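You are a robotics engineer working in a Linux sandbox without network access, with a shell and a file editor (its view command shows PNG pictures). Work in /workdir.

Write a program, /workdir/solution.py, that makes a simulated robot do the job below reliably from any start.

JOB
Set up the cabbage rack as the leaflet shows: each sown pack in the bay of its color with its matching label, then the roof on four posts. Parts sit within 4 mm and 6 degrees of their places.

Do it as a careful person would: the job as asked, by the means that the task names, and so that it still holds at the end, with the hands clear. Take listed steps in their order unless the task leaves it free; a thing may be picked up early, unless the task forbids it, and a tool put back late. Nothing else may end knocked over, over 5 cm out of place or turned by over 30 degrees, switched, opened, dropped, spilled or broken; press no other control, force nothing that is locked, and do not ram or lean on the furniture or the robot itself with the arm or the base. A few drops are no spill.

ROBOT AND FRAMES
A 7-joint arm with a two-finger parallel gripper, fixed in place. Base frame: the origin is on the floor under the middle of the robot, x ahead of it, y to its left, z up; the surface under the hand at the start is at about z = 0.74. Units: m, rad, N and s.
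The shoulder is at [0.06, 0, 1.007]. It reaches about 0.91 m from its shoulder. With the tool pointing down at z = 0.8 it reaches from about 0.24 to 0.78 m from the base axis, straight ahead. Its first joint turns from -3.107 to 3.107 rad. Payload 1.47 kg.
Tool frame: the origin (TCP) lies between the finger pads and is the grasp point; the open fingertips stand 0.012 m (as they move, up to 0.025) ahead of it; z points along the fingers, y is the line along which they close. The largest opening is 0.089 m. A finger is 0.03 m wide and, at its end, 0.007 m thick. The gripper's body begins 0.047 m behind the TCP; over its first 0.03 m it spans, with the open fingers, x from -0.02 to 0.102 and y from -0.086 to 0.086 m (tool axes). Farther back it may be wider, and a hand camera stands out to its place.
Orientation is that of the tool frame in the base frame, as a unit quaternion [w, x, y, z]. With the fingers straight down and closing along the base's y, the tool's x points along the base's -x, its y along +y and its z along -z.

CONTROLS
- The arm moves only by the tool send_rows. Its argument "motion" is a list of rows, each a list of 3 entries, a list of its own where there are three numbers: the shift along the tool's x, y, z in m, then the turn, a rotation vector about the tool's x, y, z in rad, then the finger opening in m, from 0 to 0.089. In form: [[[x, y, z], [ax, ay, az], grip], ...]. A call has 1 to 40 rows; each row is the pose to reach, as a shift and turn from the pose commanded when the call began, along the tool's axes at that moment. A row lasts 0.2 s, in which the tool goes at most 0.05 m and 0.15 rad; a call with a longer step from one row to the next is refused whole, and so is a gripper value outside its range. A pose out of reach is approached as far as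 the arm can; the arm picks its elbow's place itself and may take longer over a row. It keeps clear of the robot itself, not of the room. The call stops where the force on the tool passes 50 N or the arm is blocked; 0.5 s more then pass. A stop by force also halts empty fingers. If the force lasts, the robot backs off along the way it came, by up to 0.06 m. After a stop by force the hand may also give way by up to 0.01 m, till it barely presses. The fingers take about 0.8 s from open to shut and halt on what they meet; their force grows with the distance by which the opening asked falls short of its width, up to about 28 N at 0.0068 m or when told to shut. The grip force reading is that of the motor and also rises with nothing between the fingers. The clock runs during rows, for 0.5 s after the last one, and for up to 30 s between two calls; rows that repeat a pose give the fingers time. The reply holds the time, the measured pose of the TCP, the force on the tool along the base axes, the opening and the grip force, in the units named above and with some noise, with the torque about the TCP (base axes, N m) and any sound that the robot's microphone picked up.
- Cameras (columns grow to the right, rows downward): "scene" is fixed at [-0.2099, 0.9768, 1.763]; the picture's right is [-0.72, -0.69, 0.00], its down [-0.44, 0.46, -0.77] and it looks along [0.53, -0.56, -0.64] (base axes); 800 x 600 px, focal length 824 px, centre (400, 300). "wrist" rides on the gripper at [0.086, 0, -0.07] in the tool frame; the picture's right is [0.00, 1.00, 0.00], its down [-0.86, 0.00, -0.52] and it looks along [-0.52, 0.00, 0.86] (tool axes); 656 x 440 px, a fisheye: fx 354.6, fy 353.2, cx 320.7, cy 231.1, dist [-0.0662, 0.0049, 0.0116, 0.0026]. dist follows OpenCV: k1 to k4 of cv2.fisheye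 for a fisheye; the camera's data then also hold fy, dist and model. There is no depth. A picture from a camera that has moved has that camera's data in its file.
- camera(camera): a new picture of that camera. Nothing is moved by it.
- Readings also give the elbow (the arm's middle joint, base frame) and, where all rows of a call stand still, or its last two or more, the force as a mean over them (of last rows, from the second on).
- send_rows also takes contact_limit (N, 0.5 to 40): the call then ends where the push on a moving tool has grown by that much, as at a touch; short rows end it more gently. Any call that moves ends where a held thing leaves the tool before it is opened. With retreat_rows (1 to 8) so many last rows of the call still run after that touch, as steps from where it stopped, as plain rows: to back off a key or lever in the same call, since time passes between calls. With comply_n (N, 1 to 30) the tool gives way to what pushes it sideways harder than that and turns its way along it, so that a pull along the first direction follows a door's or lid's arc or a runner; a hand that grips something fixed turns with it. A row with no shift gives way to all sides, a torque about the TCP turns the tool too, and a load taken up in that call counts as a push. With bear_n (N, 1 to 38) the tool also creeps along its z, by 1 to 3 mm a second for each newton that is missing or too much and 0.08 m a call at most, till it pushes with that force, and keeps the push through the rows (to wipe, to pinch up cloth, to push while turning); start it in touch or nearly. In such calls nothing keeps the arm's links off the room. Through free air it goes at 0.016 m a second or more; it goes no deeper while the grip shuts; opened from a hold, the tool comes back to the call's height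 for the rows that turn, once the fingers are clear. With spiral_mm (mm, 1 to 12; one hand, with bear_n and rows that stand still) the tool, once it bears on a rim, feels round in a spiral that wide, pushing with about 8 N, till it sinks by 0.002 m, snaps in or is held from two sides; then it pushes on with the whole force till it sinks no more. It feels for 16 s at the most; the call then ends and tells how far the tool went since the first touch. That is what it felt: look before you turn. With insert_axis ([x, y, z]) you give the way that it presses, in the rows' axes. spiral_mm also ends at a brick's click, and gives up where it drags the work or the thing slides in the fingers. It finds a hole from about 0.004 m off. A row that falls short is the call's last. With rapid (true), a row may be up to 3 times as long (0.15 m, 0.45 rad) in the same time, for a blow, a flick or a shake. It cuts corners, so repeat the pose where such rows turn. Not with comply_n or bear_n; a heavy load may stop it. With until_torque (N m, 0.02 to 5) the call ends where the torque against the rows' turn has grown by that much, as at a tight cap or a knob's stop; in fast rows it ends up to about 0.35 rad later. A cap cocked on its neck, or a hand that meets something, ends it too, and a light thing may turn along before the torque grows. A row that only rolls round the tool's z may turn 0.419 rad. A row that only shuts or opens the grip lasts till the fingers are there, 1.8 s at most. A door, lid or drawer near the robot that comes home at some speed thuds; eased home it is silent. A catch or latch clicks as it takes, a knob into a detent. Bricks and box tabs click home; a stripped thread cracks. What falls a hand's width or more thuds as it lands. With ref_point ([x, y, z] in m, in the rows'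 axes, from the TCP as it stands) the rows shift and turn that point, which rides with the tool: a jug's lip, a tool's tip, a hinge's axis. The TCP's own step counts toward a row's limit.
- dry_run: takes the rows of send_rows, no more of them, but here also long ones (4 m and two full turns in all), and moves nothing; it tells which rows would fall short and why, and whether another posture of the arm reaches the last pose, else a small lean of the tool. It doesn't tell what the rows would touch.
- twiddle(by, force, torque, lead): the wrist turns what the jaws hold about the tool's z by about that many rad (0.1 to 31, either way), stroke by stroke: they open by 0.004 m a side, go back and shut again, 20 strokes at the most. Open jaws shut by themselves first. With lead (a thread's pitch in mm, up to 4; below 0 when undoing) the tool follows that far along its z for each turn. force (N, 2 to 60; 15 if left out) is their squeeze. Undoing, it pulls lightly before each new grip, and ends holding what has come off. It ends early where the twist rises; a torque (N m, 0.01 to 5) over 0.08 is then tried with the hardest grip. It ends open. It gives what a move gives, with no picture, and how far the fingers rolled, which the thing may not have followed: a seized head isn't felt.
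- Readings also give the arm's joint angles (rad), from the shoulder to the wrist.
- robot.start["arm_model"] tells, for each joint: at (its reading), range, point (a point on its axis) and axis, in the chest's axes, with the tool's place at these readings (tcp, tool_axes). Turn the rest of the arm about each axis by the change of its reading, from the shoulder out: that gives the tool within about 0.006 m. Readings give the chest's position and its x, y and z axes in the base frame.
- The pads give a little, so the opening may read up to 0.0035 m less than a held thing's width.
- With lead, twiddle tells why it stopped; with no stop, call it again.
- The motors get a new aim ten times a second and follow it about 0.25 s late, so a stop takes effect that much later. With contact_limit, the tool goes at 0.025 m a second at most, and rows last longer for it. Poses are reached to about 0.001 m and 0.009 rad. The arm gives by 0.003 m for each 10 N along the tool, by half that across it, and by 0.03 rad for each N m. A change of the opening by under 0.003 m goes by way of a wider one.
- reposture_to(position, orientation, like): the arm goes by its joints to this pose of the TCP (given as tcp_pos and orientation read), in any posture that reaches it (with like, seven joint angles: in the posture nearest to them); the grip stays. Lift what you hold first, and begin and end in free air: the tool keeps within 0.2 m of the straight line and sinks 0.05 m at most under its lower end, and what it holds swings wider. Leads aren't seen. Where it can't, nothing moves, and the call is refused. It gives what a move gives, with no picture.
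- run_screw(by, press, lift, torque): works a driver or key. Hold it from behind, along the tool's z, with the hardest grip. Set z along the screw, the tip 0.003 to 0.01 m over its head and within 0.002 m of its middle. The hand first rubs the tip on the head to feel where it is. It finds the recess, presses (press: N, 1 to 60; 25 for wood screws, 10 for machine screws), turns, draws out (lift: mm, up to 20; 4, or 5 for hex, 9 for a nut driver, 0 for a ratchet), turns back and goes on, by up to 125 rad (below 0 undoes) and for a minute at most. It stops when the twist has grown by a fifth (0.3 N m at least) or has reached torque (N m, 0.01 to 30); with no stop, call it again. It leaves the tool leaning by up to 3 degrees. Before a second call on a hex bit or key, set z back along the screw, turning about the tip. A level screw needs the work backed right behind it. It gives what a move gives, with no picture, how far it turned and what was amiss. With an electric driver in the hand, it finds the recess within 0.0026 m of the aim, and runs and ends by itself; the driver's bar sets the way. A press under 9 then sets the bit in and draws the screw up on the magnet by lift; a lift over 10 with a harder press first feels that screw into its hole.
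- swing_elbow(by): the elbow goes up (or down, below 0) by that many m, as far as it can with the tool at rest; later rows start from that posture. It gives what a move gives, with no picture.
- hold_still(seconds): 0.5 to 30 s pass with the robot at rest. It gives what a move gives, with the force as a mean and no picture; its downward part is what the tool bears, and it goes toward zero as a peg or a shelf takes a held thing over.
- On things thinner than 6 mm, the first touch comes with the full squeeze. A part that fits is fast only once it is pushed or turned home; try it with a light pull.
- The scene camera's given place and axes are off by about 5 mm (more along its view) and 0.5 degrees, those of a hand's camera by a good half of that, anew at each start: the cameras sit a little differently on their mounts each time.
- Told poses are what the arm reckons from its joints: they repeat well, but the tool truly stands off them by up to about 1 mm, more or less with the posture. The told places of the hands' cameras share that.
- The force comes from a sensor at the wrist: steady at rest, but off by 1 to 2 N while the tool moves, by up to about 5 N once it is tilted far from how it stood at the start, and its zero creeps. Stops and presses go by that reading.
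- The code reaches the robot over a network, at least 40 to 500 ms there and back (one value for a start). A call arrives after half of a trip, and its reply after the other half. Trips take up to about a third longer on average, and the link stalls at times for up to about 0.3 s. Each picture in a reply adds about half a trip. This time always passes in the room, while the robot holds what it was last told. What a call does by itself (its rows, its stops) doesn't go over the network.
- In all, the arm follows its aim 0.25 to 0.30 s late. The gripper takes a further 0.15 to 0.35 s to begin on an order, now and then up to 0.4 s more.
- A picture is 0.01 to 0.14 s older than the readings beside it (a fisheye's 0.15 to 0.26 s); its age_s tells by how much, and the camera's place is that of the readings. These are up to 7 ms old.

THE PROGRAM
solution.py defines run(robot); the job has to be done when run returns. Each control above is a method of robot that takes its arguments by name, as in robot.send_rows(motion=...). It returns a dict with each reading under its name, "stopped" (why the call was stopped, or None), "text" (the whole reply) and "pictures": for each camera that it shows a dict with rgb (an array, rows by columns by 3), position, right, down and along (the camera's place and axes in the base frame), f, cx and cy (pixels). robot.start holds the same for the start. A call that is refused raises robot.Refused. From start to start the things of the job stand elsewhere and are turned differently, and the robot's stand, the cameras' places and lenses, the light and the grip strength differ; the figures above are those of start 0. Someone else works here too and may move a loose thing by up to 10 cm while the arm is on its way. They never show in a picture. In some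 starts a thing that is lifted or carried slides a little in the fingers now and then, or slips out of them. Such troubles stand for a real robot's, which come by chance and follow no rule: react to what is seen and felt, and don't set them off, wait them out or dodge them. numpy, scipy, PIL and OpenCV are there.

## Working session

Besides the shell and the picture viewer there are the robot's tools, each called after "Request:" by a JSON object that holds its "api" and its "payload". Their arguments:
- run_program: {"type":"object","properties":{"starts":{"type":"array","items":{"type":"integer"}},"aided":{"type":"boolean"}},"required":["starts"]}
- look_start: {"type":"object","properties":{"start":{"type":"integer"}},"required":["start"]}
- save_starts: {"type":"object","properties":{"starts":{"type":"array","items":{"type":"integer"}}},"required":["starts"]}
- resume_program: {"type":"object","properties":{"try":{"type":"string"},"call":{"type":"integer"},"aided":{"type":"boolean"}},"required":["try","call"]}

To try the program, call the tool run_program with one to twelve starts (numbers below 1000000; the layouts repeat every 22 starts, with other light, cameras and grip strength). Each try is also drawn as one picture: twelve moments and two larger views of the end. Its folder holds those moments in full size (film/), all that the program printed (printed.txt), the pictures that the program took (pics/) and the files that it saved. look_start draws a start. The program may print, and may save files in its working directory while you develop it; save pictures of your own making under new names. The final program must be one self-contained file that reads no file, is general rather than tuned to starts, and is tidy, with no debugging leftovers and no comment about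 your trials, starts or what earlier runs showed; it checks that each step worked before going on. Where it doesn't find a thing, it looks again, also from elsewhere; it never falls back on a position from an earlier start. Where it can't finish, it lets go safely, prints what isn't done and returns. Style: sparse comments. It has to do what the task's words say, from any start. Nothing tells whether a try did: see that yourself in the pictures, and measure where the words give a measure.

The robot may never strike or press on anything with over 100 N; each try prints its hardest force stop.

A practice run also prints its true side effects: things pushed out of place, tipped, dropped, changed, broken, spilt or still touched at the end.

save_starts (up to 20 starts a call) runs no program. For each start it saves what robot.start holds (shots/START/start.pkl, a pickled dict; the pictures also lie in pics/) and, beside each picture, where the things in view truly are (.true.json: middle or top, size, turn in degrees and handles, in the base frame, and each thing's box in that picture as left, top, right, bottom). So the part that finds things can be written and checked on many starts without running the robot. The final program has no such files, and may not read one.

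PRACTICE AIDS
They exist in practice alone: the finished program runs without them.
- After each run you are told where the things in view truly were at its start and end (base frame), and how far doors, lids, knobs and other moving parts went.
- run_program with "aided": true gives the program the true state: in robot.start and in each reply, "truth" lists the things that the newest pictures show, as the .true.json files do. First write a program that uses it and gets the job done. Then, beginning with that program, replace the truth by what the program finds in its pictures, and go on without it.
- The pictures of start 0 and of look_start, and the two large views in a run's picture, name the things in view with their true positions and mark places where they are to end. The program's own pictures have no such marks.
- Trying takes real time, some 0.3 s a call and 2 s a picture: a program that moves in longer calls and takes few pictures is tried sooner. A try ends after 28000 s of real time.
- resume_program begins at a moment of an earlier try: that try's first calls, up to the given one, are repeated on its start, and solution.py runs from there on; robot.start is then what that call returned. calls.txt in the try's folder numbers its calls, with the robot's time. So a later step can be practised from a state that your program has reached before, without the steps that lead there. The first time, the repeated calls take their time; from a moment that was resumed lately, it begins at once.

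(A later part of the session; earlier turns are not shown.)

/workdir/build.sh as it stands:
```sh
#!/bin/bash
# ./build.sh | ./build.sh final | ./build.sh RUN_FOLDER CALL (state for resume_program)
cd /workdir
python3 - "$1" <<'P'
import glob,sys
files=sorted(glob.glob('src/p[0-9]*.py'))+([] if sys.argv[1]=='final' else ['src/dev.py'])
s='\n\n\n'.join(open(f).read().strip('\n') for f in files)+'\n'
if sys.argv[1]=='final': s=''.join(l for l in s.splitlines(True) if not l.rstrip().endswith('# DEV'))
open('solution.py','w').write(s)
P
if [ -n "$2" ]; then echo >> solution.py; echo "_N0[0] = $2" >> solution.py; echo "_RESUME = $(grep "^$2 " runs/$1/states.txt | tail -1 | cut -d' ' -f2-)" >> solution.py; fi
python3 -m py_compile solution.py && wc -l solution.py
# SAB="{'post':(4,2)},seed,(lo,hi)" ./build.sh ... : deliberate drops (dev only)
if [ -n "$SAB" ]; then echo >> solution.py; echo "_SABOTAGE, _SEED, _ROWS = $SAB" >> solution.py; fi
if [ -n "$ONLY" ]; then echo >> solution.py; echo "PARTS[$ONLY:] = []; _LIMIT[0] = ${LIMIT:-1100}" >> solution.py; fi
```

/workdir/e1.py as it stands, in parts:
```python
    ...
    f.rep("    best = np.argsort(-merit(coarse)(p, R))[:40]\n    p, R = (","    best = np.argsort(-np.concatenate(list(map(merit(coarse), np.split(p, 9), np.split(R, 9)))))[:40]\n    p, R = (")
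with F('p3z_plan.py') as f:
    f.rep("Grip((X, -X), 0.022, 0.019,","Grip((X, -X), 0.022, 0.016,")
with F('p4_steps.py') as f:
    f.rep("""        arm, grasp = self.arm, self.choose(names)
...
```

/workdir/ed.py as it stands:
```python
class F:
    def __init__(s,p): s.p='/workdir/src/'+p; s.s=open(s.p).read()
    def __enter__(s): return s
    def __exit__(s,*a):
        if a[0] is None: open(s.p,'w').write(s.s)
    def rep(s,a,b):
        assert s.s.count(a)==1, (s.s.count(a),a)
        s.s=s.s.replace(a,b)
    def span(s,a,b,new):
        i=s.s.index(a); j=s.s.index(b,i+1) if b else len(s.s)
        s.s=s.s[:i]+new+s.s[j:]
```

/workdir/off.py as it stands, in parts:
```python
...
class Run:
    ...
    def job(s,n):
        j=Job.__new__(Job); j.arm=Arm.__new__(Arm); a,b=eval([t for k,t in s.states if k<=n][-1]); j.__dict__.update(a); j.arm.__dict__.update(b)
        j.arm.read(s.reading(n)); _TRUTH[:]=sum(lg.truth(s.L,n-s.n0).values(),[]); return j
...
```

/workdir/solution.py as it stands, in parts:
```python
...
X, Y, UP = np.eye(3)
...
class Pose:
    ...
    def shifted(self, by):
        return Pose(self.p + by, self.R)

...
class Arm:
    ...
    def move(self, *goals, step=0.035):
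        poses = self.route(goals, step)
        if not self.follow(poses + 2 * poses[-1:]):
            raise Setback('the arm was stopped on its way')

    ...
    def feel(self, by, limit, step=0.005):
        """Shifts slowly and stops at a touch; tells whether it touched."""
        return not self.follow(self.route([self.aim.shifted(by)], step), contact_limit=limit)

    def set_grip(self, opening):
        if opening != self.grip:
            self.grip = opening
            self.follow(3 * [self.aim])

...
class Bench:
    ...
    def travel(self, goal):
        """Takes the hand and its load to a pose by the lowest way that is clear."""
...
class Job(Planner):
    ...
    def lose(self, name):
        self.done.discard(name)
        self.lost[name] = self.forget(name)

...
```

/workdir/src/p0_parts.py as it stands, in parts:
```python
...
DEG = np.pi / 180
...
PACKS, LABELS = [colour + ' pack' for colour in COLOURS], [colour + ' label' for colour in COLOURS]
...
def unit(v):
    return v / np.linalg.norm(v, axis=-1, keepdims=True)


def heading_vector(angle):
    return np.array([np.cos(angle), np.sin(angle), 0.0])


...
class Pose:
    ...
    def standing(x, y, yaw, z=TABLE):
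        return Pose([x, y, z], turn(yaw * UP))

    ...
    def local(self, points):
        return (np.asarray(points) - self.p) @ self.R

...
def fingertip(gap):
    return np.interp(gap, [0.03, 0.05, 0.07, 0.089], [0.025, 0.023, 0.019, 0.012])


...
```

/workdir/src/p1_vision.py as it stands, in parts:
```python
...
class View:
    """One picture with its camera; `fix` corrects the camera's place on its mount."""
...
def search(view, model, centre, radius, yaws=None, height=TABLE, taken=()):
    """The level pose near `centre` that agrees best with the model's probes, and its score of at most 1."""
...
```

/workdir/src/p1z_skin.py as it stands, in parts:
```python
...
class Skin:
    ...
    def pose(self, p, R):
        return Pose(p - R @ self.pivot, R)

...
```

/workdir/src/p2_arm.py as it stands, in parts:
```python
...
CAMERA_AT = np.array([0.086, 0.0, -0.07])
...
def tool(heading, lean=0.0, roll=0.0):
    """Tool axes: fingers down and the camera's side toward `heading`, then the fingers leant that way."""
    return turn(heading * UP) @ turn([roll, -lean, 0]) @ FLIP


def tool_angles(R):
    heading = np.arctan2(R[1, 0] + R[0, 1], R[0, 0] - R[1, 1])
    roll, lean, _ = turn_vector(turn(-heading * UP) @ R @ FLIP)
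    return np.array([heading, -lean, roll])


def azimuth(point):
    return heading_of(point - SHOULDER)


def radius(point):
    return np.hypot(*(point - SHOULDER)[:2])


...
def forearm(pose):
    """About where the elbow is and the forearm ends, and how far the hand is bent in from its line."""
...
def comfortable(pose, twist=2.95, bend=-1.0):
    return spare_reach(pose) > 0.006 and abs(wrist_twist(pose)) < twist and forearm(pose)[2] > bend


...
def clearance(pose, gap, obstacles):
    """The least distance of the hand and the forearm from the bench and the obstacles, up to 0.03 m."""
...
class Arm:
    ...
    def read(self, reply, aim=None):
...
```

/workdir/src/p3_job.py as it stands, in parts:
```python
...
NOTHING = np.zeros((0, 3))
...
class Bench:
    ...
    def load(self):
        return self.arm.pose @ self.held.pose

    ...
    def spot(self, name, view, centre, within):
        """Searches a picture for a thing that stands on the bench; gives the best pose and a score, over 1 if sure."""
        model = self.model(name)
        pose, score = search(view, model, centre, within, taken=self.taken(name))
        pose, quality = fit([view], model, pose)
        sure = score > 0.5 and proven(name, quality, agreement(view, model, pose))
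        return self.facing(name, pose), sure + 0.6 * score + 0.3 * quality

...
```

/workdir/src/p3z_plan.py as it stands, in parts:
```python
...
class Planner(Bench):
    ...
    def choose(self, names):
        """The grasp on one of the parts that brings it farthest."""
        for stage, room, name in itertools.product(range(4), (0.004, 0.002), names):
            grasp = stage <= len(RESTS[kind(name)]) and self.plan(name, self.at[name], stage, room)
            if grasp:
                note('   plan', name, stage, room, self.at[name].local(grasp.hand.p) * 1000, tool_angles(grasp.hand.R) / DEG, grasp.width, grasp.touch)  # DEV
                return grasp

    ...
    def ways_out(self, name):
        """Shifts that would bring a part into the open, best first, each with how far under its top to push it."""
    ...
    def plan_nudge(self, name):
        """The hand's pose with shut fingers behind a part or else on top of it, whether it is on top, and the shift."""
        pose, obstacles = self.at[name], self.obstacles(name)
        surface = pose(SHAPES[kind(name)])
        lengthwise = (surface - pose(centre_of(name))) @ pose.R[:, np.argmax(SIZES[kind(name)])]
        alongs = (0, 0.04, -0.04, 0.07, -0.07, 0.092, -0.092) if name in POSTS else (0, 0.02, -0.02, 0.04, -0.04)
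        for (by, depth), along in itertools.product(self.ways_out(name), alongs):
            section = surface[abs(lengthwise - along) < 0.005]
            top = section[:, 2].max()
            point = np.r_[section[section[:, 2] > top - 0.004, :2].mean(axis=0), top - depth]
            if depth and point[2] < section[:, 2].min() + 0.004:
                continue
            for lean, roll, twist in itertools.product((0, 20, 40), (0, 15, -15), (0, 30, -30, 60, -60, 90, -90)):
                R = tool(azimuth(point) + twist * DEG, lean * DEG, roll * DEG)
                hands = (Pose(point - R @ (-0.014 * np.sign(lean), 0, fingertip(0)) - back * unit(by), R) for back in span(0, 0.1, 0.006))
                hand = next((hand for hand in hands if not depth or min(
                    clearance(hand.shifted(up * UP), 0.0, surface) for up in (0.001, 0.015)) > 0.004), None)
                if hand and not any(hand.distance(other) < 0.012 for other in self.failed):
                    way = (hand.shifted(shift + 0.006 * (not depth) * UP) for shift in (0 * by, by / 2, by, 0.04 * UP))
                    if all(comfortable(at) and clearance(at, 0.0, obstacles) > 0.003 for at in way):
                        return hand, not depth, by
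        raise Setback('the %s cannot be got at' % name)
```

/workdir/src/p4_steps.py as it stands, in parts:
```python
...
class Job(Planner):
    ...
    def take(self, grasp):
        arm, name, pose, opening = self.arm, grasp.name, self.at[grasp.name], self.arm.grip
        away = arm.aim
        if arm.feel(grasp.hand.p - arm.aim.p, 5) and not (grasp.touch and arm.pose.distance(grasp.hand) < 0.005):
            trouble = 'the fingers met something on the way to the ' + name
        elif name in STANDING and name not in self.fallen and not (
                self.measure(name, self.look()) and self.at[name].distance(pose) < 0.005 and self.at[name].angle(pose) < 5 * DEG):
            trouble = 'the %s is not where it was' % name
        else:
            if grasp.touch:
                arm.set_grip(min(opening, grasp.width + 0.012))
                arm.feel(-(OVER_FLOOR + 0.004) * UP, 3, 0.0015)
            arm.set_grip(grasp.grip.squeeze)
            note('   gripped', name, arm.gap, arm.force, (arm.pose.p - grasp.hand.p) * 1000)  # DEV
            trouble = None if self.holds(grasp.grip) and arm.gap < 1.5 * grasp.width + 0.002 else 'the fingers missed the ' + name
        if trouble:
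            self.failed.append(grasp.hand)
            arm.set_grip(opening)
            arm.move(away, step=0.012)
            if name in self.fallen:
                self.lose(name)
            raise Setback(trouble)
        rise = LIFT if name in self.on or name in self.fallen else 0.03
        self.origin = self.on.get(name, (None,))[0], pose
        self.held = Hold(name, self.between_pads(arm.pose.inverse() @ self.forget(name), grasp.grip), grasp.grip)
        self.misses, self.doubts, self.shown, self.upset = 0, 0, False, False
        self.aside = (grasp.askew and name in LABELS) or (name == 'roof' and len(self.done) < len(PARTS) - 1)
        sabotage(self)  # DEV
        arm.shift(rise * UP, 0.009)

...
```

View /workdir/runs/036_start134/film.png

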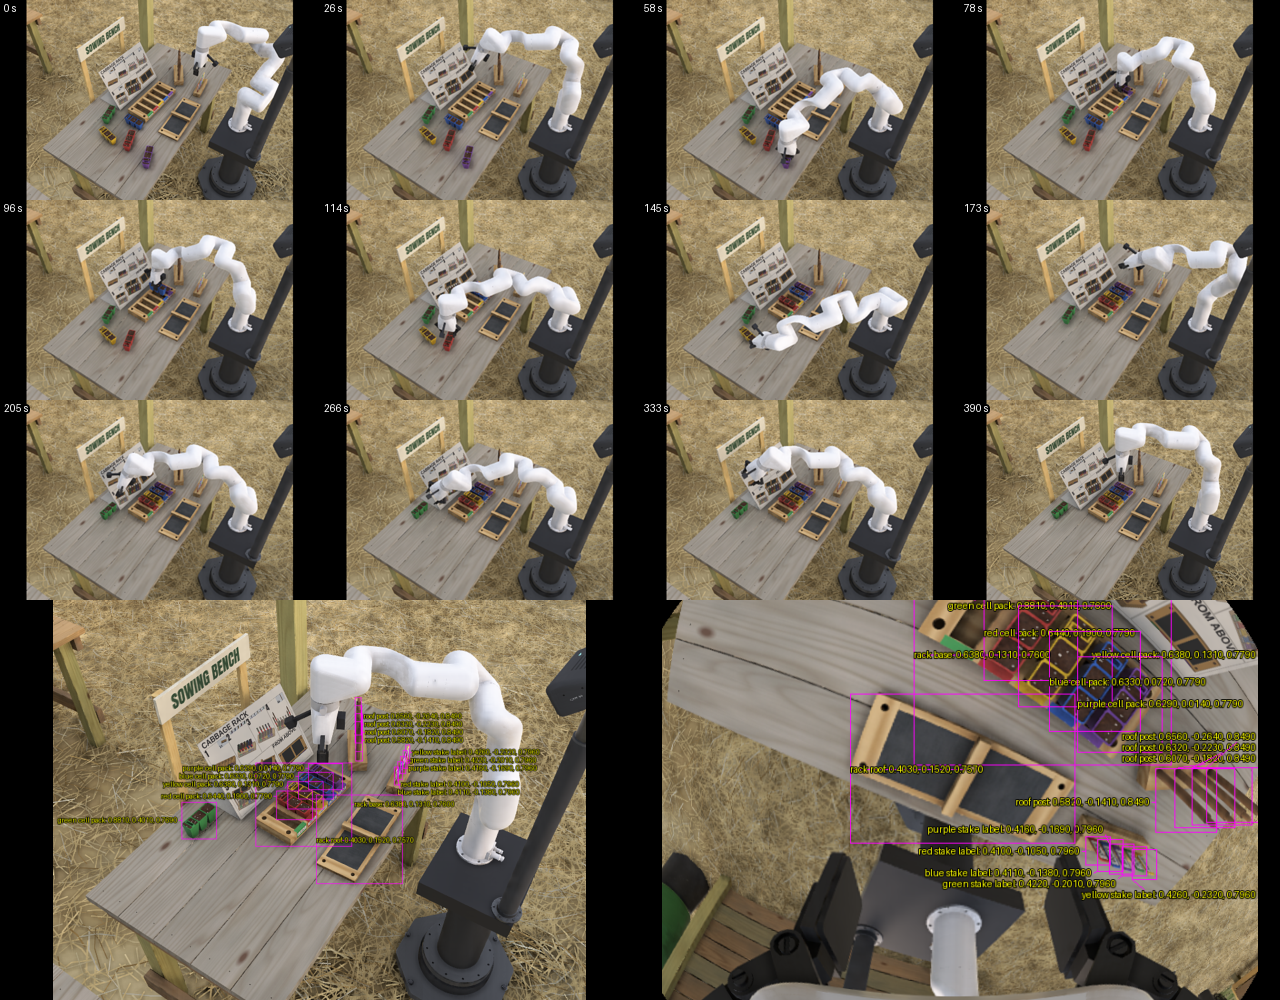

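```bash
cd /workdir && cp -r src old/src_036; ls runs/036_start134 runs/036_start134/pics | head -80 | tr '\n' ' '; sed -n '1,140p' runs/036_start134/calls.txt | cut -c1-130 | sed -n '80,140p'
```

```text
runs/036_start134: calls.txt film film.png pics printed.txt solution.py  runs/036_start134/pics: 000_scene.json 000_scene.png 000_wrist.json 000_wrist.png 004_wrist.json 004_wrist.png 006_wrist.json 006_wrist.png 009_wrist.json 009_wrist.png 012_wrist.json 012_wrist.png 014_wrist.json 014_wrist.png 017_wrist.json 017_wrist.png 019_wrist.json 019_wrist.png 022_wrist.json 022_wrist.png 026_wrist.json 026_wrist.png 029_wrist.json 029_wrist.png 035_wrist.json 035_wrist.png 046_wrist.json 046_wrist.png 050_wrist.json 050_wrist.png 053_wrist.json 053_wrist.png 059_wrist.json 059_wrist.png 069_wrist.json 069_wrist.png 073_wrist.json 073_wrist.png 076_wrist.json 076_wrist.png 082_wrist.json 082_wrist.png 091_wrist.json 091_wrist.png 095_wrist.json 095_wrist.png 098_wrist.json 098_wrist.png 103_wrist.json 103_wrist.png 112_wrist.json 112_wrist.png 119_wrist.json 119_wrist.png 122_wrist.json 122_wrist.png 129_wrist.json 129_wrist.png 132_wrist.json 132_wrist.png 136_wrist.json 136_wrist.png 140_wrist.json 140_wrist.png 144_wrist.json 144_wrist.png 148_wrist.json 148_wrist.png 152_wrist.json 152_wrist.png 156_wrist.json 80 153.0 s send_rows
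81 157.5 s send_rows
82 157.6 s camera
83 159.1 s send_rows
84 160.3 s send_rows
85 162.9 s send_rows
86 164.3 s send_rows
87 166.8 s send_rows
88 168.4 s send_rows
89 170.4 s send_rows
90 170.4 s camera
91 173.4 s send_rows
92 177.3 s reposture_to
93 179.3 s send_rows
94 184.2 s send_rows
95 184.2 s camera
96 185.6 s send_rows
97 188.2 s send_rows
98 188.3 s camera
99 190.2 s send_rows
100 192.1 s send_rows
101 194.3 s send_rows
102 195.4 s hold_still
103 196.8 s send_rows
104 196.9 s camera
105 199.1 s send_rows
106 202.6 s send_rows
107 202.6 s camera
108 204.8 s send_rows
109 208.8 s send_rows
110 208.8 s camera
111 228.4 s hold_still
112 229.9 s send_rows
113 230.0 s camera
114 247.6 s hold_still
115 249.0 s send_rows
116 249.0 s camera
117 265.5 s hold_still
118 266.9 s send_rows
119 267.0 s camera
120 282.0 s hold_still
121 283.4 s send_rows
122 283.5 s camera
123 298.8 s hold_still
124 300.2 s send_rows
125 300.2 s camera
126 315.9 s hold_still
127 317.3 s send_rows
128 317.4 s camera
129 332.6 s hold_still
130 332.7 s camera
131 345.7 s hold_still
132 345.8 s camera
133 359.9 s hold_still
134 359.9 s camera
135 372.7 s hold_still
136 372.7 s camera
137 385.6 s hold_still
138 385.7 s camera
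139 390.0 s send_rows
```

```bash
cd /workdir && ls runs/036_start134/pics/*.png | tail -16 | xargs -n1 basename | tr '\n' ' '; python3 - <<'E'
import cv2,glob,numpy as np
fs=sorted(glob.glob('/workdir/runs/036_start134/pics/*wrist.png'))
ims=[]
for f in fs[-16:-10]:
    im=cv2.imread(f); cv2.putText(im,f.split('/')[-1],(5,20),0,.6,(0,255,255),2); ims.append(im)
cv2.imwrite('/workdir/tmp/a.png',cv2.resize(np.vstack([np.hstack(ims[:3]),np.hstack(ims[3:])]),None,fx=.75,fy=.75))
E
ONLY=5 LIMIT=700 ./build.sh
```

```text
119_wrist.png 122_wrist.png 129_wrist.png 132_wrist.png 136_wrist.png 140_wrist.png 144_wrist.png 148_wrist.png 152_wrist.png 156_wrist.png 160_wrist.png 163_wrist.png 165_wrist.png 168_wrist.png 170_wrist.png 173_wrist.png 2240 solution.py
```

View /workdir/tmp/a.png

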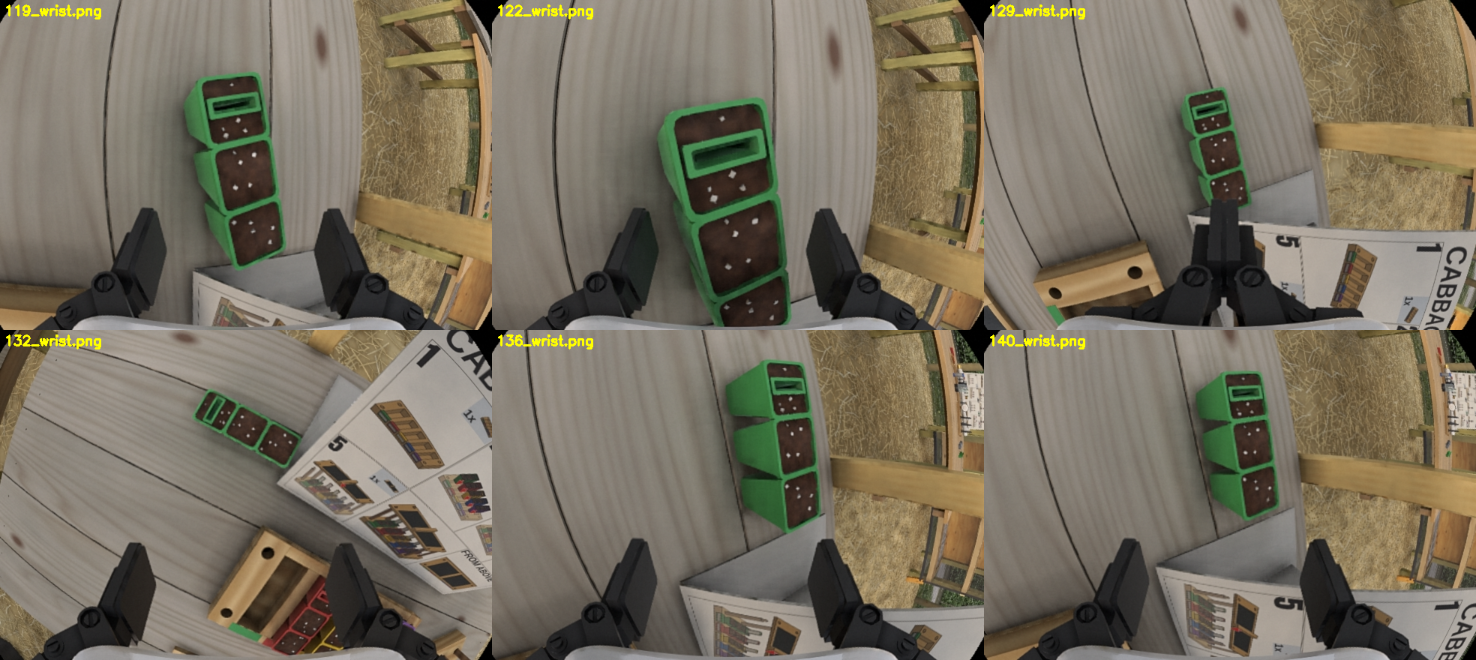

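Request:
{"api": "run_program", "payload": {"starts": [134], "aided": true}}

```text
start 134: the program ran to its end; ended at 238 s after 129 calls; force stops 0; side effects: none; picture: runs/037_start134/film.png
truly, at the start (base frame, m): rack base middle [0.638, 0.131, 0.76], turned -94.0 degrees; green cell pack middle [0.805, 0.398, 0.769], turned 13.0 degrees; green stake label middle [0.422, -0.201, 0.796], turned -83.0 degrees; red cell pack middle [0.568, 0.493, 0.769], turned 18.0 degrees; red stake label middle [0.41, -0.105, 0.796], turned -83.0 degrees; yellow cell pack middle [0.702, 0.536, 0.769], turned -102.0 degrees; yellow stake label middle [0.426, -0.232, 0.796], turned -83.0 degrees; blue cell pack middle [0.629, 0.363, 0.769], turned -91.0 degrees; blue stake label middle [0.411, -0.138, 0.796], turned -83.0 degrees; purple cell pack middle [0.409, 0.531, 0.769], turned 21.0 degrees; purple stake label middle [0.416, -0.169, 0.796], turned -83.0 degrees; roof post middle [0.582, -0.141, 0.849], turned -59.0 degrees; roof post middle [0.607, -0.182, 0.849], turned -59.0 degrees; roof post middle [0.632, -0.223, 0.849], turned -59.0 degrees; roof post middle [0.656, -0.264, 0.849], turned -59.0 degrees; rack roof middle [0.403, 0.152, 0.757], turned -88.0 degrees
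truly, at the end (base frame, m): rack base middle [0.638, 0.131, 0.76], turned -94.0 degrees; green cell pack middle [0.649, 0.246, 0.779], turned -96.0 degrees; green stake label middle [0.422, -0.201, 0.796], turned -83.0 degrees; red cell pack middle [0.643, 0.19, 0.779], turned -95.0 degrees; red stake label middle [0.41, -0.105, 0.796], turned -83.0 degrees; yellow cell pack middle [0.639, 0.131, 0.779], turned -95.0 degrees; yellow stake label middle [0.426, -0.232, 0.796], turned -83.0 degrees; blue cell pack middle [0.634, 0.072, 0.779], turned -94.0 degrees; blue stake label middle [0.411, -0.138, 0.796], turned -83.0 degrees; purple cell pack middle [0.63, 0.015, 0.779], turned -94.0 degrees; purple stake label middle [0.416, -0.169, 0.796], turned -83.0 degrees; roof post middle [0.582, -0.141, 0.849], turned -59.0 degrees; roof post middle [0.607, -0.182, 0.849], turned -59.0 degrees; roof post middle [0.632, -0.223, 0.849], turned -59.0 degrees; roof post middle [0.656, -0.264, 0.849], turned -59.0 degrees; rack roof middle [0.403, 0.152, 0.757], turned -88.0 degrees
The cabbage rack is set up.
```

```bash
cd /workdir && tail -32 runs/037_start134/notes.txt | cut -c1-170; python3 - <<'E'
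import json,glob,numpy as np
for n in (119,122,129,132,136,140):
    j=json.load(open(f'/workdir/runs/036_start134/pics/{n}_wrist.json')); print(n,np.round(j['position'],3),np.round(j['along'],2))
E
sed -n '90,110p' runs/036_start134/calls.txt | tr '\n' ';'
```

```text
71 137s    lowered [0.546 0.484 0.554] [0.1 0.3 0.1] 0.0416
74 141s    seated red pack 0.954 [0.223 0.225 0.403] 0.327 True T[1.6 -1.3 0.4 y-0.2 t0]
74 141s STEP pick ['yellow pack', 'green pack']
74 141s    plan yellow pack 0 0.004 [0 -55.3 60.3] [-11.7 52 -0] 0.042 False
77 146s    measure yellow pack 0 0.839 0.984 [-1.51 0.576 0.0003] -0.336 T[3.1 -1.0 0.0 y-0.1 t0]
77 146s    measure green pack 0 0.978 0.969 [0.486 -2.96 0.0001] -0.321 T[4.2 -1.4 0.0 y-0.0 t0]
80 150s    measure yellow pack 0 0.798 0.986 [-1.06 0.705 0.0005] 0.0751 T[2.1 -0.3 0.0 y0.0 t0]
81 152s    gripped yellow pack 0.042 [-0.4 -0.2 -0.3] [0.135 -0.0321 0.0387]
82 154s STEP carry
84 158s    held yellow pack 0.878 1 [0.867 -0.636 0.841] [-0.853 -0.13 0.176] T[1.4 -0.6 0.6 y-0.4 t0]
84 158s    measure rack 0 0.878 0.955 [0.402 -0.243 0.0001] -0.162 T[2.5 -1.2 -0.0 y-0.4 t0]
84 158s    own edges 0.935 [-0.185 0.081 -0.0003] T[2.3 -1.1 -0.0 y-0.5 t0]
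89 168s    lowered [1.33 0.412 0.713] [-0.1 0.1 0.4] 0.042
92 171s    seated yellow pack 0.954 [-1.21 -0.19 0.864] 0.533 True T[1.2 0.1 0.9 y0.3 t0]
92 171s STEP pick ['green pack']
94 178s    reposture [0.312 0.098 -0.038 1.4 0.002 1.6 -0.002]
94 178s    plan green pack 1 0.004 [-5.07 -4.35 54.8] [96.4 25.1 -28.2] 0.0554 False
97 185s    measure green pack 0 0.981 0.97 [-1.7 1.17 0] -0.171 T[2.5 -0.3 0.0 y-0.2 t0]
100 189s    measure green pack 0 0.852 0.972 [-0.214 0.881 0] -0.0244 T[2.3 0.6 0.0 y-0.2 t0]
101 192s    gripped green pack 0.0491 [-1.1 -0.6 4] [-0.151 0.417 3.73]
102 194s STEP carry
104 199s    held green pack 0.849 0.992 [0.137 0.731 -4.85] [-2.9 1.36 2.66] T[0.3 -6.9 -2.2 y1.1 t16]!tilt3
104 199s    measure rack 0 0.76 0.813 [-0.164 0.414 -0.0001] 0.122 T[2.1 -0.7 -0.0 y-0.4 t0]
104 199s    own edges 0.973 [-0.158 -0.058 0] T[1.9 -0.7 -0.0 y-0.4 t0]
108 206s    lowered [0.102 0.469 25.9] [0.1 -0.6 0.8] 0.0432
112 212s    lowered [2.66 -0.0001 26.3] [0.2 -0.4 1.3] 0.042
116 218s    lowered [-1.21 0.705 26.8] [0.5 -0.6 1.1] 0.042
120 224s    lowered [2.01 2.3 26.8] [0.2 0.1 0.9] 0.042
125 231s    lowered [0.277 -4.02 9.2] [0.9 -2 0.5] 0.0416
128 234s    seated green pack 0.936 [0.0413 0.899 -0.275] 1.09 True T[0.8 -0.2 -0.3 y0.3 t0]
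129 238s rss 268 real 308
129 238s cpu 12.2
119 [0.731 0.418 0.931] [ 0.47 -0.13 -0.87]
122 [0.756 0.443 0.882] [ 0.47 -0.13 -0.87]
129 [0.747 0.419 1.03 ] [ 0.32 -0.25 -0.91]
132 [0.78  0.36  1.091] [-0.11 -0.06 -0.99]
136 [0.748 0.428 0.919] [ 0.49 -0.33 -0.81]
140 [0.748 0.429 0.96 ] [ 0.49 -0.33 -0.81]
90 170.4 s camera;91 173.4 s send_rows;92 177.3 s reposture_to;93 179.3 s send_rows;94 184.2 s send_rows;95 184.2 s camera;96 185.6 s send_rows;97 188.2 s send_rows;98 188.3 s camera;99 190.2 s send_rows;100 192.1 s send_rows;101 194.3 s send_rows;102 195.4 s hold_still;103 196.8 s send_rows;104 196.9 s camera;105 199.1 s send_rows;106 202.6 s send_rows;107 202.6 s camera;108 204.8 s send_rows;109 208.8 s send_rows;110 208.8 s camera;
```

```bash
cd /workdir && cat > tmp/t134.py <<'E'
from off import *
import json
j=Run('037_start134').job(94)
for n in (119,122,129,132,136,140,144):
    p=json.load(open(f'runs/036_start134/pics/{n}_wrist.json')); p['rgb']=cv2.imread(f'runs/036_start134/pics/{n}_wrist.png')[...,::-1].copy()
    Rc=np.array([p['right'],p['down'],p['along']]).T; Rt=np.array([[0,1,0],[-.86,0,-.52],[-.52,0,.86]]).T; u,_,vt=np.linalg.svd(Rc@Rt.T); R=u@vt
    hand=Pose(np.array(p['position'])-R@CAMERA_AT,R)
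    v=View(p,j.grey,j.fix,hand,.07); pose,s=j.spot('green pack',v,np.array([.84,.4,.74]),.12)
    print(n,np.round(hand.p,3),np.round(tool_angles(R)/DEG),np.round(pose.p,3),round(pose.yaw/DEG),round(s,2))
print(j.at['leaflet'].p,j.at['leaflet'].yaw/DEG)
E
python3 tmp/t134.py
```

```text
119 [0.779 0.368 0.844] [ 97.  21. -29.] [0.807 0.397 0.74 ] 13 1.85
122 [0.803 0.393 0.795] [ 97.  21. -29.] [0.808 0.397 0.74 ] 13 1.78
129 [0.768 0.358 0.939] [ 77.  21. -23.] [0.83  0.375 0.74 ] -2 1.8
132 [0.736 0.337 0.992] [27. 24. -0.] [0.829 0.375 0.74 ] -2 1.86
136 [0.786 0.359 0.841] [ 82.  17. -35.] [0.884 0.4   0.74 ] -3 1.87
140 [0.786 0.36  0.882] [ 82.  17. -35.] [0.885 0.401 0.74 ] -3 1.86
144 [0.786 0.359 0.922] [ 82.  17. -35.] [0.884 0.399 0.74 ] -3 1.86
[0.77240022 0.09667994 0.73999983] -93.58459288885075
```

```bash
cd /workdir && cat > tmp/t.py <<'E'
from off import *
for lean in (0,20,30,40,50,55,60,65,70,75,80):
    out=[]
    for z in (.798,.77,.745):
        R=tool(0,lean*DEG); best=0
        for r in np.arange(.6,1,.002):
            hand=Pose(np.array([.06+r,0,z])-R@(-0.014*np.sign(lean),0,fingertip(0)),R)
            if comfortable(hand) and clearance(hand,0.0,NOTHING)>.003: best=r
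        out.append(round(best,3))
    print(lean,out, round(forearm(hand)[2],2))
E
python3 tmp/t.py; grep -h -B1 -A3 ' nudge ' runs/03[1-5]_start*/notes.txt | cut -c1-150 | head -40
```

```text
0 [np.float64(0.714), np.float64(0.718), np.float64(0.718)] 1.36
20 [np.float64(0.792), np.float64(0.794), np.float64(0.792)] 0.97
30 [np.float64(0.832), np.float64(0.83), np.float64(0.83)] 0.75
40 [np.float64(0.864), np.float64(0.86), np.float64(0.858)] 0.53
50 [np.float64(0.886), np.float64(0.88), np.float64(0.876)] 0.3
55 [np.float64(0.892), np.float64(0.886), np.float64(0.88)] 0.18
60 [np.float64(0.896), np.float64(0.89), np.float64(0.882)] 0.06
65 [np.float64(0.896), np.float64(0.89), np.float64(0.882)] -0.06
70 [np.float64(0.894), np.float64(0.886), 0] -0.18
75 [np.float64(0.89), 0, 0] -0.3
80 [0, 0, 0] -0.41
167 353s STEP pick ['blue label', 'purple label', 'green label', 'red label', 'yellow label']
167 353s    nudge blue label [0.436 0.062 0.797] [9.36 -0 0] True [-0.0225 -0.039 0]
170 360s    confirm blue label 0.599 [0.538 0.79 0] T[0.7 1.6 1.7 y-0.2 t74]
172 368s    STOP None [0.418 0.0247 0.778] [0.414 0.0226 0.798] [2.2 3 13.2] 0 [0.328 0.031 -0.257 2.66 0.024 0.44 -0.122]
173 370s    STOP None [0.417 0.0301 0.796] [0.422 0.0316 0.803] [-0.2 -0.2 -0.2] 0 [0.333 -0.028 -0.25 2.65 -0.014 0.52 -0.073]
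--
184 386s STEP pick ['blue label', 'purple label', 'green label', 'red label', 'yellow label']
184 386s    nudge blue label [0.431 0.0584 0.779] [69 -0 0] True [0.0225 0.039 0]
187 395s    confirm blue label 0.637 [-1 0.041 0] T[-0.1 1.6 0.2 y-0.7 t99]
189 402s    STOP stopped in row 6: the force on the tool passed its limit at 50 N (the readings are from after the stop); the commanded pose is now th
192 406s STEP find_again blue label
--
201 421s STEP pick ['blue label', 'purple label', 'green label', 'red label', 'yellow label']
201 421s    nudge blue label [0.446 0.0217 0.789] [3.21 -0 0] True [-0.039 0.0225 0]
204 428s    confirm blue label -0.0184 [-0.708 1.72 0] T[-8.0 30.2 13.8 y-9.9 t97]!tilt101
204 428s STEP find_again blue label
207 434s    hunt blue label 0.93 [0.462 -0.024 0.765] [0 1 -0] T[0.8 6.0 18.2 y3.0 t97]!tilt90
--
213 442s STEP pick ['blue label', 'purple label', 'green label', 'red label', 'yellow label']
213 442s    nudge blue label [0.429 -0.0471 0.775] [-7.27 20 0] True [-0 -0.045 0]
216 451s    confirm blue label 0.039 [-0.402 -0.164 0] T[-0.2 0.9 2.3 y-0.4 t91]
216 451s STEP find_again blue label
219 456s    hunt blue label 0.846 [0.463 -0.0444 0.756] [0 1 0] T[0.9 1.6 12.8 y-0.2 t91]
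--
225 465s STEP pick ['blue label', 'purple label', 'green label', 'red label', 'yellow label']
225 465s    nudge blue label [0.419 -0.0538 0.774] [-7.39 40 15] True [-0 -0.045 0]
228 475s    confirm blue label 0.146 [-0.836 0.0959 0] T[-0.2 1.1 3.0 y0.4 t91]
228 475s STEP find_again blue label
230 481s    reposture [-0.122 0.098 -0.028 1.4 0 1.59 -0.003]
--
239 494s STEP pick ['blue label', 'purple label', 'green label', 'red label', 'yellow label']
239 494s    nudge blue label [0.419 -0.0374 0.773] [-7.09 40 -15] True [-0 -0.045 0]
242 503s    confirm blue label 0.249 [0.829 -0.575 0] T[0.6 2.8 1.5 y3.2 t91]
242 503s STEP find_again blue label
244 510s    reposture [0.019 0.103 -0.136 1.4 0.016 1.6 -0.012]
--
154 275s STEP pick ['green pack']
154 275s    nudge green pack [0.606 0.292 0.833] [28.1 -0 0] True [-0.055 0.0953 0]
157 295s    measure green pack 0 0.91 1 [1.29 0.692 0.0001] -0.0721 T[1.6 -0.5 0.0 y-0.4 t0]
159 304s    STOP None [0.551 0.387 0.779] [0.551 0.387 0.833] [0.2 -0.1 0.6] 0 [0.693 0.747 -0.033 1.52 0.028 0.874 0.159]
```

```bash
cd /workdir && python3 - <<'E'
import glob,re
for f in sorted(glob.glob('runs/0[23]*_start*/notes.txt')):
    L=open(f).read().split('\n')
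    for i,l in enumerate(L):
        m=re.search(r'plan (\w+ pack) (\d) [\d.]+ \[(.*?)\] \[(.*?)\] ([\d.]+)',l)
        if m and float(m[5]) not in (.042,.058):
            out=[]
            for k in L[i+1:i+22]:
                if 'STEP pick' in k or 'STEP prepare' in k: break
                if 'gripped' in k: out.append('g'+k.split()[5])
                if 'LOST' in k or 'SABOT' in k: out.append(k.split()[2])
                if 'SETBACK' in k: out.append('SB:'+k.split('SETBACK')[1][:25])
                if ' held ' in k: out.append(k[k.rfind('T['):])
                if 'lowered' in k: out.append('L')
                if 'free place' in k: out.append('free')
            print(f.split('/')[1],l.split()[0],m[1][:3],m[2],m[4],m[5],*out)
E
```

```text
022_start10 41 red 2 30.9 35.7 2.15 0.0609 g0.06 T[1.8 -2.5 0.3 y6.2 t83]!tilt88 T[1.5 -1.3 -2.3 y4.9 t83]!tilt76 T[3.0 1.5 0.4 y5.2 t85]!tilt89 T[2.9 0.9 0.0 y-7.7 t85]!tilt76 T[2.3 1.4 2.2 y5.1 t85]!tilt88 T[3.3 -0.6 1.8 y-3.0 t85] T[3.2 0.9 2.4 y5.2 t85]!tilt88 T[3.0 1.0 2.5 y5.1 t85]!tilt88 free T[1.9 -1.0 5.3 y4.4 t82]!tilt88 T[1.2 0.7 5.8 y4.1 t82]!tilt89
022_start11 109 yel 1 -26.3 32.1 5.36 0.0435 g0.0413 T[0.2 0.5 -0.3 y-0.1 t0] free T[0.2 1.3 -0.2 y0.1 t1] L
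022_start13 76 blu 3 -24.4 -11.9 -1.02 0.0611 g0.0605 T[1.9 0.8 0.0 y0.8 t87]!tilt89 T[1.9 0.8 -0.0 y0.7 t87]!tilt89 T[3.0 0.4 -1.5 y3.2 t88] T[3.0 0.4 -1.4 y3.2 t88] T[-1.1 -1.8 -1.0 y-7.6 t88]!tilt91 T[-1.7 -2.0 -0.2 y-4.4 t88]!tilt90 T[-0.9 -0.3 0.3 y-4.9 t88]!tilt91 T[-0.9 -0.3 0.3 y-4.9 t88]!tilt91 free T[-1.1 1.6 -0.9 y6.5 t81]!tilt83 T[-0.4 0.1 -1.9 y-1.8 t81]
022_start14 79 gre 1 -34 -20.6 23 0.0576 ] g0.0416 T[-0.4 -0.4 -0.4 y0.2 t81] free T[-0.7 0.1 0.3 y0.2 t1] L
022_start14 170 blu 1 121 0 -6 0.0418 g0.0412 SABOTAGE SB: the arm was stopped on i LOST
022_start3 94 yel 1 -2.47 52.3 8.49 0.047
022_start4 97 gre 3 11.7 -0 -0.882 0.0604 g0.06 T[-0.3 -0.6 2.1 y-44.5 t86]!tilt89 T[-0.3 -0.6 2.1 y-44.5 t86]!tilt89 T[-2.4 -2.8 16.1 y-0.5 t91] T[-2.4 -3.1 15.5 y-0.1 t91] T[-3.1 -3.2 15.6 y-1.8 t91] T[-3.1 -3.2 15.6 y-1.8 t91] T[-2.8 -3.6 15.5 y-1.8 t91] T[-2.8 -3.6 15.5 y-1.8 t91] free T[-0.8 3.5 12.7 y-0.2 t89] T[-0.8 3.5 12.7 y-0.2 t89] L
022_start5 96 yel 2 147 31.8 -3.49 0.0658 g0.0631 T[-1.7 9.4 2.5 y63.8 t83]!tilt93 T[6.0 -0.2 -5.5 y13.4 t83]!tilt78 T[-0.3 1.7 1.0 y2.9 t87]!tilt90 T[-0.3 1.7 1.0 y2.9 t87]!tilt90 T[0.1 0.7 1.5 y3.4 t87]!tilt90 T[0.1 0.7 1.5 y3.4 t87]!tilt90 T[1.1 -3.1 -1.4 y-58.3 t87]!tilt90 T[1.1 -3.1 -1.4 y-39.9 t87]!tilt90 free T[-1.3 -0.1 -0.1 y2.2 t82] T[-4.2 -0.5 2.1 y0.4 t82]
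022_start8 45 red 2 3.57 35.7 2.15 0.0609 g0.06 ] SB: the arm was stopped on i LOST
022_start8 66 red 2 -1.61 35.7 2.15 0.0609 g0.06 T[-1.8 -5.3 3.4 y-9.6 t85]!tilt88 T[-1.8 -5.3 3.4 y-7.8 t85]!tilt88 T[-5.7 4.3 0.8 y-13.1 t90]!tilt86 T[-5.9 4.1 0.1 y-13.9 t90]!tilt86 T[7.1 -6.8 12.0 y7.9 t90]!tilt93 T[4.5 -1.2 0.6 y5.0 t90] T[1.0 -1.2 -0.5 y-0.1 t90] T[2.5 -1.8 0.5 y0.7 t90] free T[-5.9 -3.1 6.4 y0.1 t83] T[-1.6 -0.5 -0.8 y1.9 t83]
023_start0 76 red 2 102 35.7 -2.15 0.0609 g0.0601 free L SB: the arm was stopped on i
023_start0 160 yel 1 -32.6 20.6 23 0.0509 g0.0479 SABOTAGE SB: the arm was stopped on i LOST
023_start1 127 yel 1 5.24 56.3 7.89 0.0497 g0.0416 SABOTAGE SB: the arm was stopped on i LOST
023_start1 142 yel 1 12.6 64.3 6.52 0.0521
023_start1 147 yel 1 9.25 68.1 2.87 0.0457
023_start1 152 yel 1 11 52.3 8.49 0.0486 g0.0416 T[2.3 0.2 0.3 y0.3 t0] free T[2.3 0.5 1.1 y0.4 t0] L
023_start10 94 yel 1 -173 0 -12 0.0433 g0.0431 T[0.7 -0.3 0.4 y0.6 t12] T[0.7 0.2 0.8 y0.6 t12] free T[1.0 -0.6 1.0 y-0.1 t0] L
023_start10 131 gre 1 167 0 -18 0.0456 g0.0452 T[0.6 -0.6 0.5 y0.2 t17] T[0.5 -0.6 0.3 y0.2 t17] free T[1.4 -0.4 0.2 y-0.0 t0] L
023_start2 43 pur 2 94.5 -23.8 -1.44 0.0614 g0.0604 free L
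023_start4 110 yel 1 2.99 64.3 6.52 0.0521
023_start4 113 yel 1 1.5 52.3 8.49 0.0486 g0.0415 T[0.8 0.2 0.4 y0.1 t0] free T[1.6 0.8 -0.2 y0.1 t1] L
023_start5 81 blu 2 22.3 39.7 -2.47 0.0624 g0.0607 free L
023_start6 55 pur 2 108 -35.7 2.15 0.062 g0.0599 free L
023_start9 112 pur 2 -23.1 -9.83 -18.6 0.0667 g0.0659 free L
031_start0 92 yel 1 -32.7 20.6 23 0.0509 g0.0472 T[0.8 2.1 -0.3 y-0.1 t5] free T[-0.0 1.4 0.7 y-0.3 t2] L
031_start1 114 yel 1 5.27 56.3 7.89 0.0497 g0.0416 T[2.0 -0.4 0.6 y-0.1 t0] free T[2.5 -0.0 1.2 y0.3 t0] L
031_start15 90 blu 1 25.5 56.1 3.95 0.0467 g0.0416 T[2.1 0.7 0.6 y0.4 t0] free T[1.6 1.0 -0.0 y0.4 t1] L
031_start16 115 yel 1 16.2 56.1 3.95 0.0463 g0.0416 T[1.5 0.9 3.3 y0.5 t0] free T[1.7 1.8 2.1 y0.7 t0] L
031_start17 93 yel 1 -15.4 20.3 17.3 0.0478 g0.0456 T[0.8 3.1 0.3 y0.3 t4]!tilt11 free T[-1.2 1.6 0.0 y0.4 t8]!tilt4 L
031_start2 112 gre 1 97.7 20.9 -28.7 0.0537 g0.0476 T[0.0 -2.9 -1.1 y0.2 t13]!tilt7 T[0.9 -1.0 -0.8 y0.5 t7]!tilt4 L
031_start3 93 yel 1 2.21 60.6 10.8 0.0576 g0.0419 T[0.1 -0.0 0.8 y-0.1 t1] free T[-1.0 -0.2 -0.2 y0.3 t1] L
032_start88 91 yel 1 -32.6 20.6 23 0.0509 g0.0479 T[0.1 0.9 -0.4 y0.6 t5]!tilt7 free T[-0.1 0.4 0.5 y-0.0 t1] L
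032_start89 115 yel 1 5.37 56.3 7.89 0.0497 g0.0416 T[0.9 1.0 0.4 y-0.0 t0] free T[1.1 1.6 1.0 y-0.2 t0] L
032_start90 98 gre 1 98.8 16.7 -29.2 0.0531 g0.0491 T[0.1 1.1 -0.3 y0.2 t9]!tilt14 free T[-0.6 -1.9 0.6 y0.4 t5]!tilt1 L
032_start91 95 yel 1 1.99 60.6 10.8 0.0576 g0.0415 T[-0.3 0.9 -0.0 y-0.0 t2] free T[-0.7 0.9 0.6 y-0.2 t1] L
032_start92 65 pur 2 9.96 39.7 2.47 0.0624 g0.0583 free L SB: the arm was stopped on i
032_start93 75 blu 2 33 39.7 2.47 0.0624 g0.058 free L
032_start98 74 yel 1 -173 0 -12 0.0433 g0.0433 T[-1.7 -1.1 -0.9 y-0.3 t12] T[-1.5 -0.6 -0.6 y-0.3 t12] free T[-0.2 -1.1 -0.2 y-0.0 t0] L
032_start98 111 gre 1 167 -0 -18 0.0456 g0.0452 T[-0.8 -1.2 0.1 y0.4 t14] T[-0.8 -0.8 0.3 y0.4 t14] free T[0.1 -0.4 0.1 y-0.4 t0] L
032_start99 89 yel 1 -26.2 40.1 4.99 0.0444 g0.0416 T[0.5 0.1 -0.3 y-0.8 t0]!tilt2 free T[-0.4 0.1 -0.4 y-0.5 t2] L
034_start102 124 blu 1 119 0 -6 0.0418 g0.0412 T[-0.4 -1.1 1.3 y0.6 t6] L
034_start103 90 blu 1 25.7 56.1 3.95 0.0467 g0.0416 T[-0.2 1.7 -0.2 y0.5 t0] free T[-0.4 2.0 -0.1 y0.7 t1] L
034_start105 91 yel 1 -13.2 48.3 9.04 0.0497 g0.0414 T[-0.4 0.7 -0.2 y0.3 t1]!tilt3 free T[-1.0 1.9 0.1 y0.2 t2] L
034_start110 94 yel 1 -36.9 0 30 0.0498 g0.0483 T[0.1 1.6 1.7 y-0.1 t9] free T[-0.4 1.5 0.4 y-0.3 t0] L
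034_start111 97 yel 1 6.15 44.6 14.3 0.0522 g0.0416 T[1.7 0.1 -0.3 y-0.1 t6] free T[0.9 -0.3 -0.5 y-0.1 t1] L
034_start112 98 gre 1 97.6 20.9 -28.7 0.0537 g0.0483 T[-0.8 -4.7 -2.8 y0.9 t17]!tilt7 T[0.7 -1.2 -0.3 y-0.2 t4] L
034_start113 89 yel 1 0.916 45.1 19 0.056 g0.0416 T[1.9 1.9 0.1 y0.2 t10] free T[-0.0 2.5 0.5 y0.2 t1] L
035_start115 92 yel 2 -8.22 39.7 -2.47 0.0624 g0.0603 free L
035_start115 115 yel 1 -139 -28.2 11 0.0513 SB: no clear way
035_start115 123 yel 1 -138 -16.1 11.7 0.0523 SB: no clear way
035_start115 127 yel 1 -141 -28.4 16.5 0.057 SB: no clear way
035_start120 39 red 2 16.6 55.7 -7.87 0.0782 g0.0657 free L
035_start120 130 yel 1 -174 0 -12 0.0433 g0.0429 T[1.7 -1.3 0.9 y0.1 t8] T[1.8 -1.2 1.0 y0.0 t8] free T[1.8 -0.4 0.8 y-0.4 t1] L
035_start120 167 gre 1 167 -0 -18 0.0456 g0.0439 T[1.2 -1.3 0.1 y-0.7 t11] T[1.2 -0.7 0.6 y-0.7 t11] free T[1.7 -0.7 1.1 y0.2 t0] L
035_start121 106 yel 1 -25.8 40.1 4.99 0.0444 g0.0412 T[2.1 1.6 -0.3 y-0.1 t0]!tilt2 free T[2.3 0.7 -0.0 y0.5 t3] L
035_start122 59 pur 2 -0.361 39.7 2.47 0.061 g0.06 free L
035_start125 90 blu 1 25 48.1 4.52 0.0455 g0.0417 T[-0.8 1.3 -0.3 y-0.0 t0] free T[-0.0 0.6 -0.5 y-0.2 t1] L
037_start134 94 gre 1 96.4 25.1 -28.2 0.0554 g0.0491 T[0.3 -6.9 -2.2 y1.1 t16]!tilt3 L L L L L
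```

```bash
cd /workdir && cat > tmp/e.py <<'E'
from ed import F
with F('p3z_plan.py') as f:
    f.rep("""        for (by, depth), along in itertools.product(self.ways_out(name), alongs):
            section = surface[abs(lengthwise - along) < 0.005]
""","""        outward = surface @ heading_vector(azimuth(pose.p))
        sections = [surface[abs(lengthwise - along) < 0.005] for along in alongs] + [surface[outward < outward.min() + by] for by in (0.03, 0.015)]
        for (by, depth), section in itertools.product(self.ways_out(name), sections):
""")
    f.rep("""            if depth and point[2] < section[:, 2].min() + 0.004:
                continue
            for lean, roll, twist in itertools.product((0, 20, 40), (0, 15, -15), (0, 30, -30, 60, -60, 90, -90)):
                R = tool(azimuth(point) + twist * DEG, lean * DEG, roll * DEG)
                hands = (Pose(point - R @ (-0.014 * np.sign(lean), 0, fingertip(0)) - back * unit(by), R) for back in span(0, 0.1, 0.006))
""","""            if depth and point[2] < section[:, 2].min() + 0.004:
                continue
            for lean, roll, twist in itertools.product((0, 20, 40, 56), (0, 15, -15), (0, 30, -30, 60, -60, 90, -90)):
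                R = tool(azimuth(point) + twist * DEG, lean * DEG, roll * DEG)
                hands = (Pose(point - R @ (-0.014 * np.sign(lean), 0, fingertip(0)) - back * unit(by), R) for back in span(0, 0.1, 0.006))
                hands = filter(comfortable, hands)
""")
with F('p4_steps.py') as f:
    f.rep("self.aside = (grasp.askew and name in LABELS) or","self.aside = grasp.askew or")
E
python3 tmp/e.py; cat > tmp/t.py <<'E'
from off import *
from off import _NOTES
j=Run('037_start134').job(92)
for x,y,yaw in ((.884,.4,-3),(.87,.42,-3),(.87,.44,40),(.87,.44,110),(.9,.41,0),(.85,.42,13)):
    j.at['green pack']=Pose.standing(x,y,yaw*DEG); t=time.time()
    g=j.choose(['green pack']); t1=time.time()
    try: h,top,by=j.plan_nudge('green pack'); r=(np.round(j.at['green pack'].local(h([-.014,0,.025])),3),np.round(tool_angles(h.R)/DEG),top,np.round(by,3))
    except Setback as e: r=e,
    print(x,y,yaw,round(radius(j.at['green pack'].p),3),bool(g),*r,round(t1-t,1),round(time.time()-t1,1))
E
python3 tmp/t.py
```

```text
0.884 0.4 -3 0.916 False [-0.017 -0.052  0.058] [-7. 56. 15.] True [-0.11  0.    0.  ] 0.7 0.8
0.87 0.42 -3 0.912 False [ 0.    -0.04   0.058] [25. 56. -0.] True [-0.11  0.    0.  ] 0.7 0.8
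0.87 0.44 40 0.922 False the green pack cannot be got at 0.6 2.8
0.87 0.44 110 0.922 True [-0.     0.04   0.058] [29. 56. -0.] True [-0.095 -0.055  0.   ] 0.4 0.8
0.9 0.41 0 0.935 False the green pack cannot be got at 0.7 2.9
0.85 0.42 13 0.895 False [-0.    -0.02   0.058] [27. 56.  0.] True [-0.11  0.    0.  ] 0.7 0.7
```

```bash
cd /workdir && ONLY=5 LIMIT=600 ./build.sh 037_start134 92 && cat >> solution.py <<'E'
_pick = Job.pick
def _first(self, names):
    Job.pick = _pick
    arm = self.arm; arm.set_grip(0.0); pose = self.at['green pack']; out = heading_vector(18 * DEG)
    R = tool(22 * DEG, 56 * DEG); hand = Pose(pose.p + 0.02 * UP - 0.035 * out - R @ (0, 0, 0.025), R)
    self.travel(hand.shifted(0.06 * UP - 0.02 * out)); arm.move(hand.shifted(-0.01 * out))
    arm.feel(0.08 * out, 8); arm.move(arm.aim.shifted(0.04 * UP - 0.04 * out)); self.lose('green pack')
Job.pick = _first
E
```

```text
2245 solution.py
```

Request:
{"api": "resume_program", "payload": {"try": "037_start134", "call": 92, "aided": true}}

```text
start 134: the program ran to its end; ended at 281 s after 50 calls; force stops 0; side effects: none; picture: runs/038_start134/film.png
truly, at the start (base frame, m): rack base middle [0.638, 0.131, 0.76], turned -94.0 degrees; green cell pack middle [0.805, 0.398, 0.769], turned 13.0 degrees; green stake label middle [0.422, -0.201, 0.796], turned -83.0 degrees; red cell pack middle [0.568, 0.493, 0.769], turned 18.0 degrees; red stake label middle [0.41, -0.105, 0.796], turned -83.0 degrees; yellow cell pack middle [0.702, 0.536, 0.769], turned -102.0 degrees; yellow stake label middle [0.426, -0.232, 0.796], turned -83.0 degrees; blue cell pack middle [0.629, 0.363, 0.769], turned -91.0 degrees; blue stake label middle [0.411, -0.138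, 0.796], turned -83.0 degrees; purple cell pack middle [0.409, 0.531, 0.769], turned 21.0 degrees; purple stake label middle [0.416, -0.169, 0.796], turned -83.0 degrees; roof post middle [0.582, -0.141, 0.849], turned -59.0 degrees; roof post middle [0.607, -0.182, 0.849], turned -59.0 degrees; roof post middle [0.632, -0.223, 0.849], turned -59.0 degrees; roof post middle [0.656, -0.264, 0.849], turned -59.0 degrees; rack roof middle [0.403, 0.152, 0.757], turned -88.0 degrees
truly, at the end (base frame, m): rack base middle [0.638, 0.131, 0.76], turned -94.0 degrees; green cell pack middle [0.88, 0.43, 0.757], turned 20.0 degrees; green stake label middle [0.422, -0.201, 0.796], turned -83.0 degrees; red cell pack middle [0.643, 0.19, 0.779], turned -95.0 degrees; red stake label middle [0.41, -0.105, 0.796], turned -83.0 degrees; yellow cell pack middle [0.639, 0.131, 0.779], turned -95.0 degrees; yellow stake label middle [0.426, -0.232, 0.796], turned -83.0 degrees; blue cell pack middle [0.634, 0.072, 0.779], turned -94.0 degrees; blue stake label middle [0.411, -0.138, 0.796], turned -83.0 degrees; purple cell pack middle [0.63, 0.015, 0.779], turned -94.0 degrees; purple stake label middle [0.416, -0.169, 0.796], turned -83.0 degrees; roof post middle [0.582, -0.141, 0.849], turned -59.0 degrees; roof post middle [0.607, -0.182, 0.849], turned -59.0 degrees; roof post middle [0.632, -0.223, 0.849], turned -59.0 degrees; roof post middle [0.656, -0.264, 0.849], turned -59.0 degrees; rack roof middle [0.403, 0.152, 0.757], turned -88.0 degrees
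Not done: green pack (the green pack cannot be got at).
```

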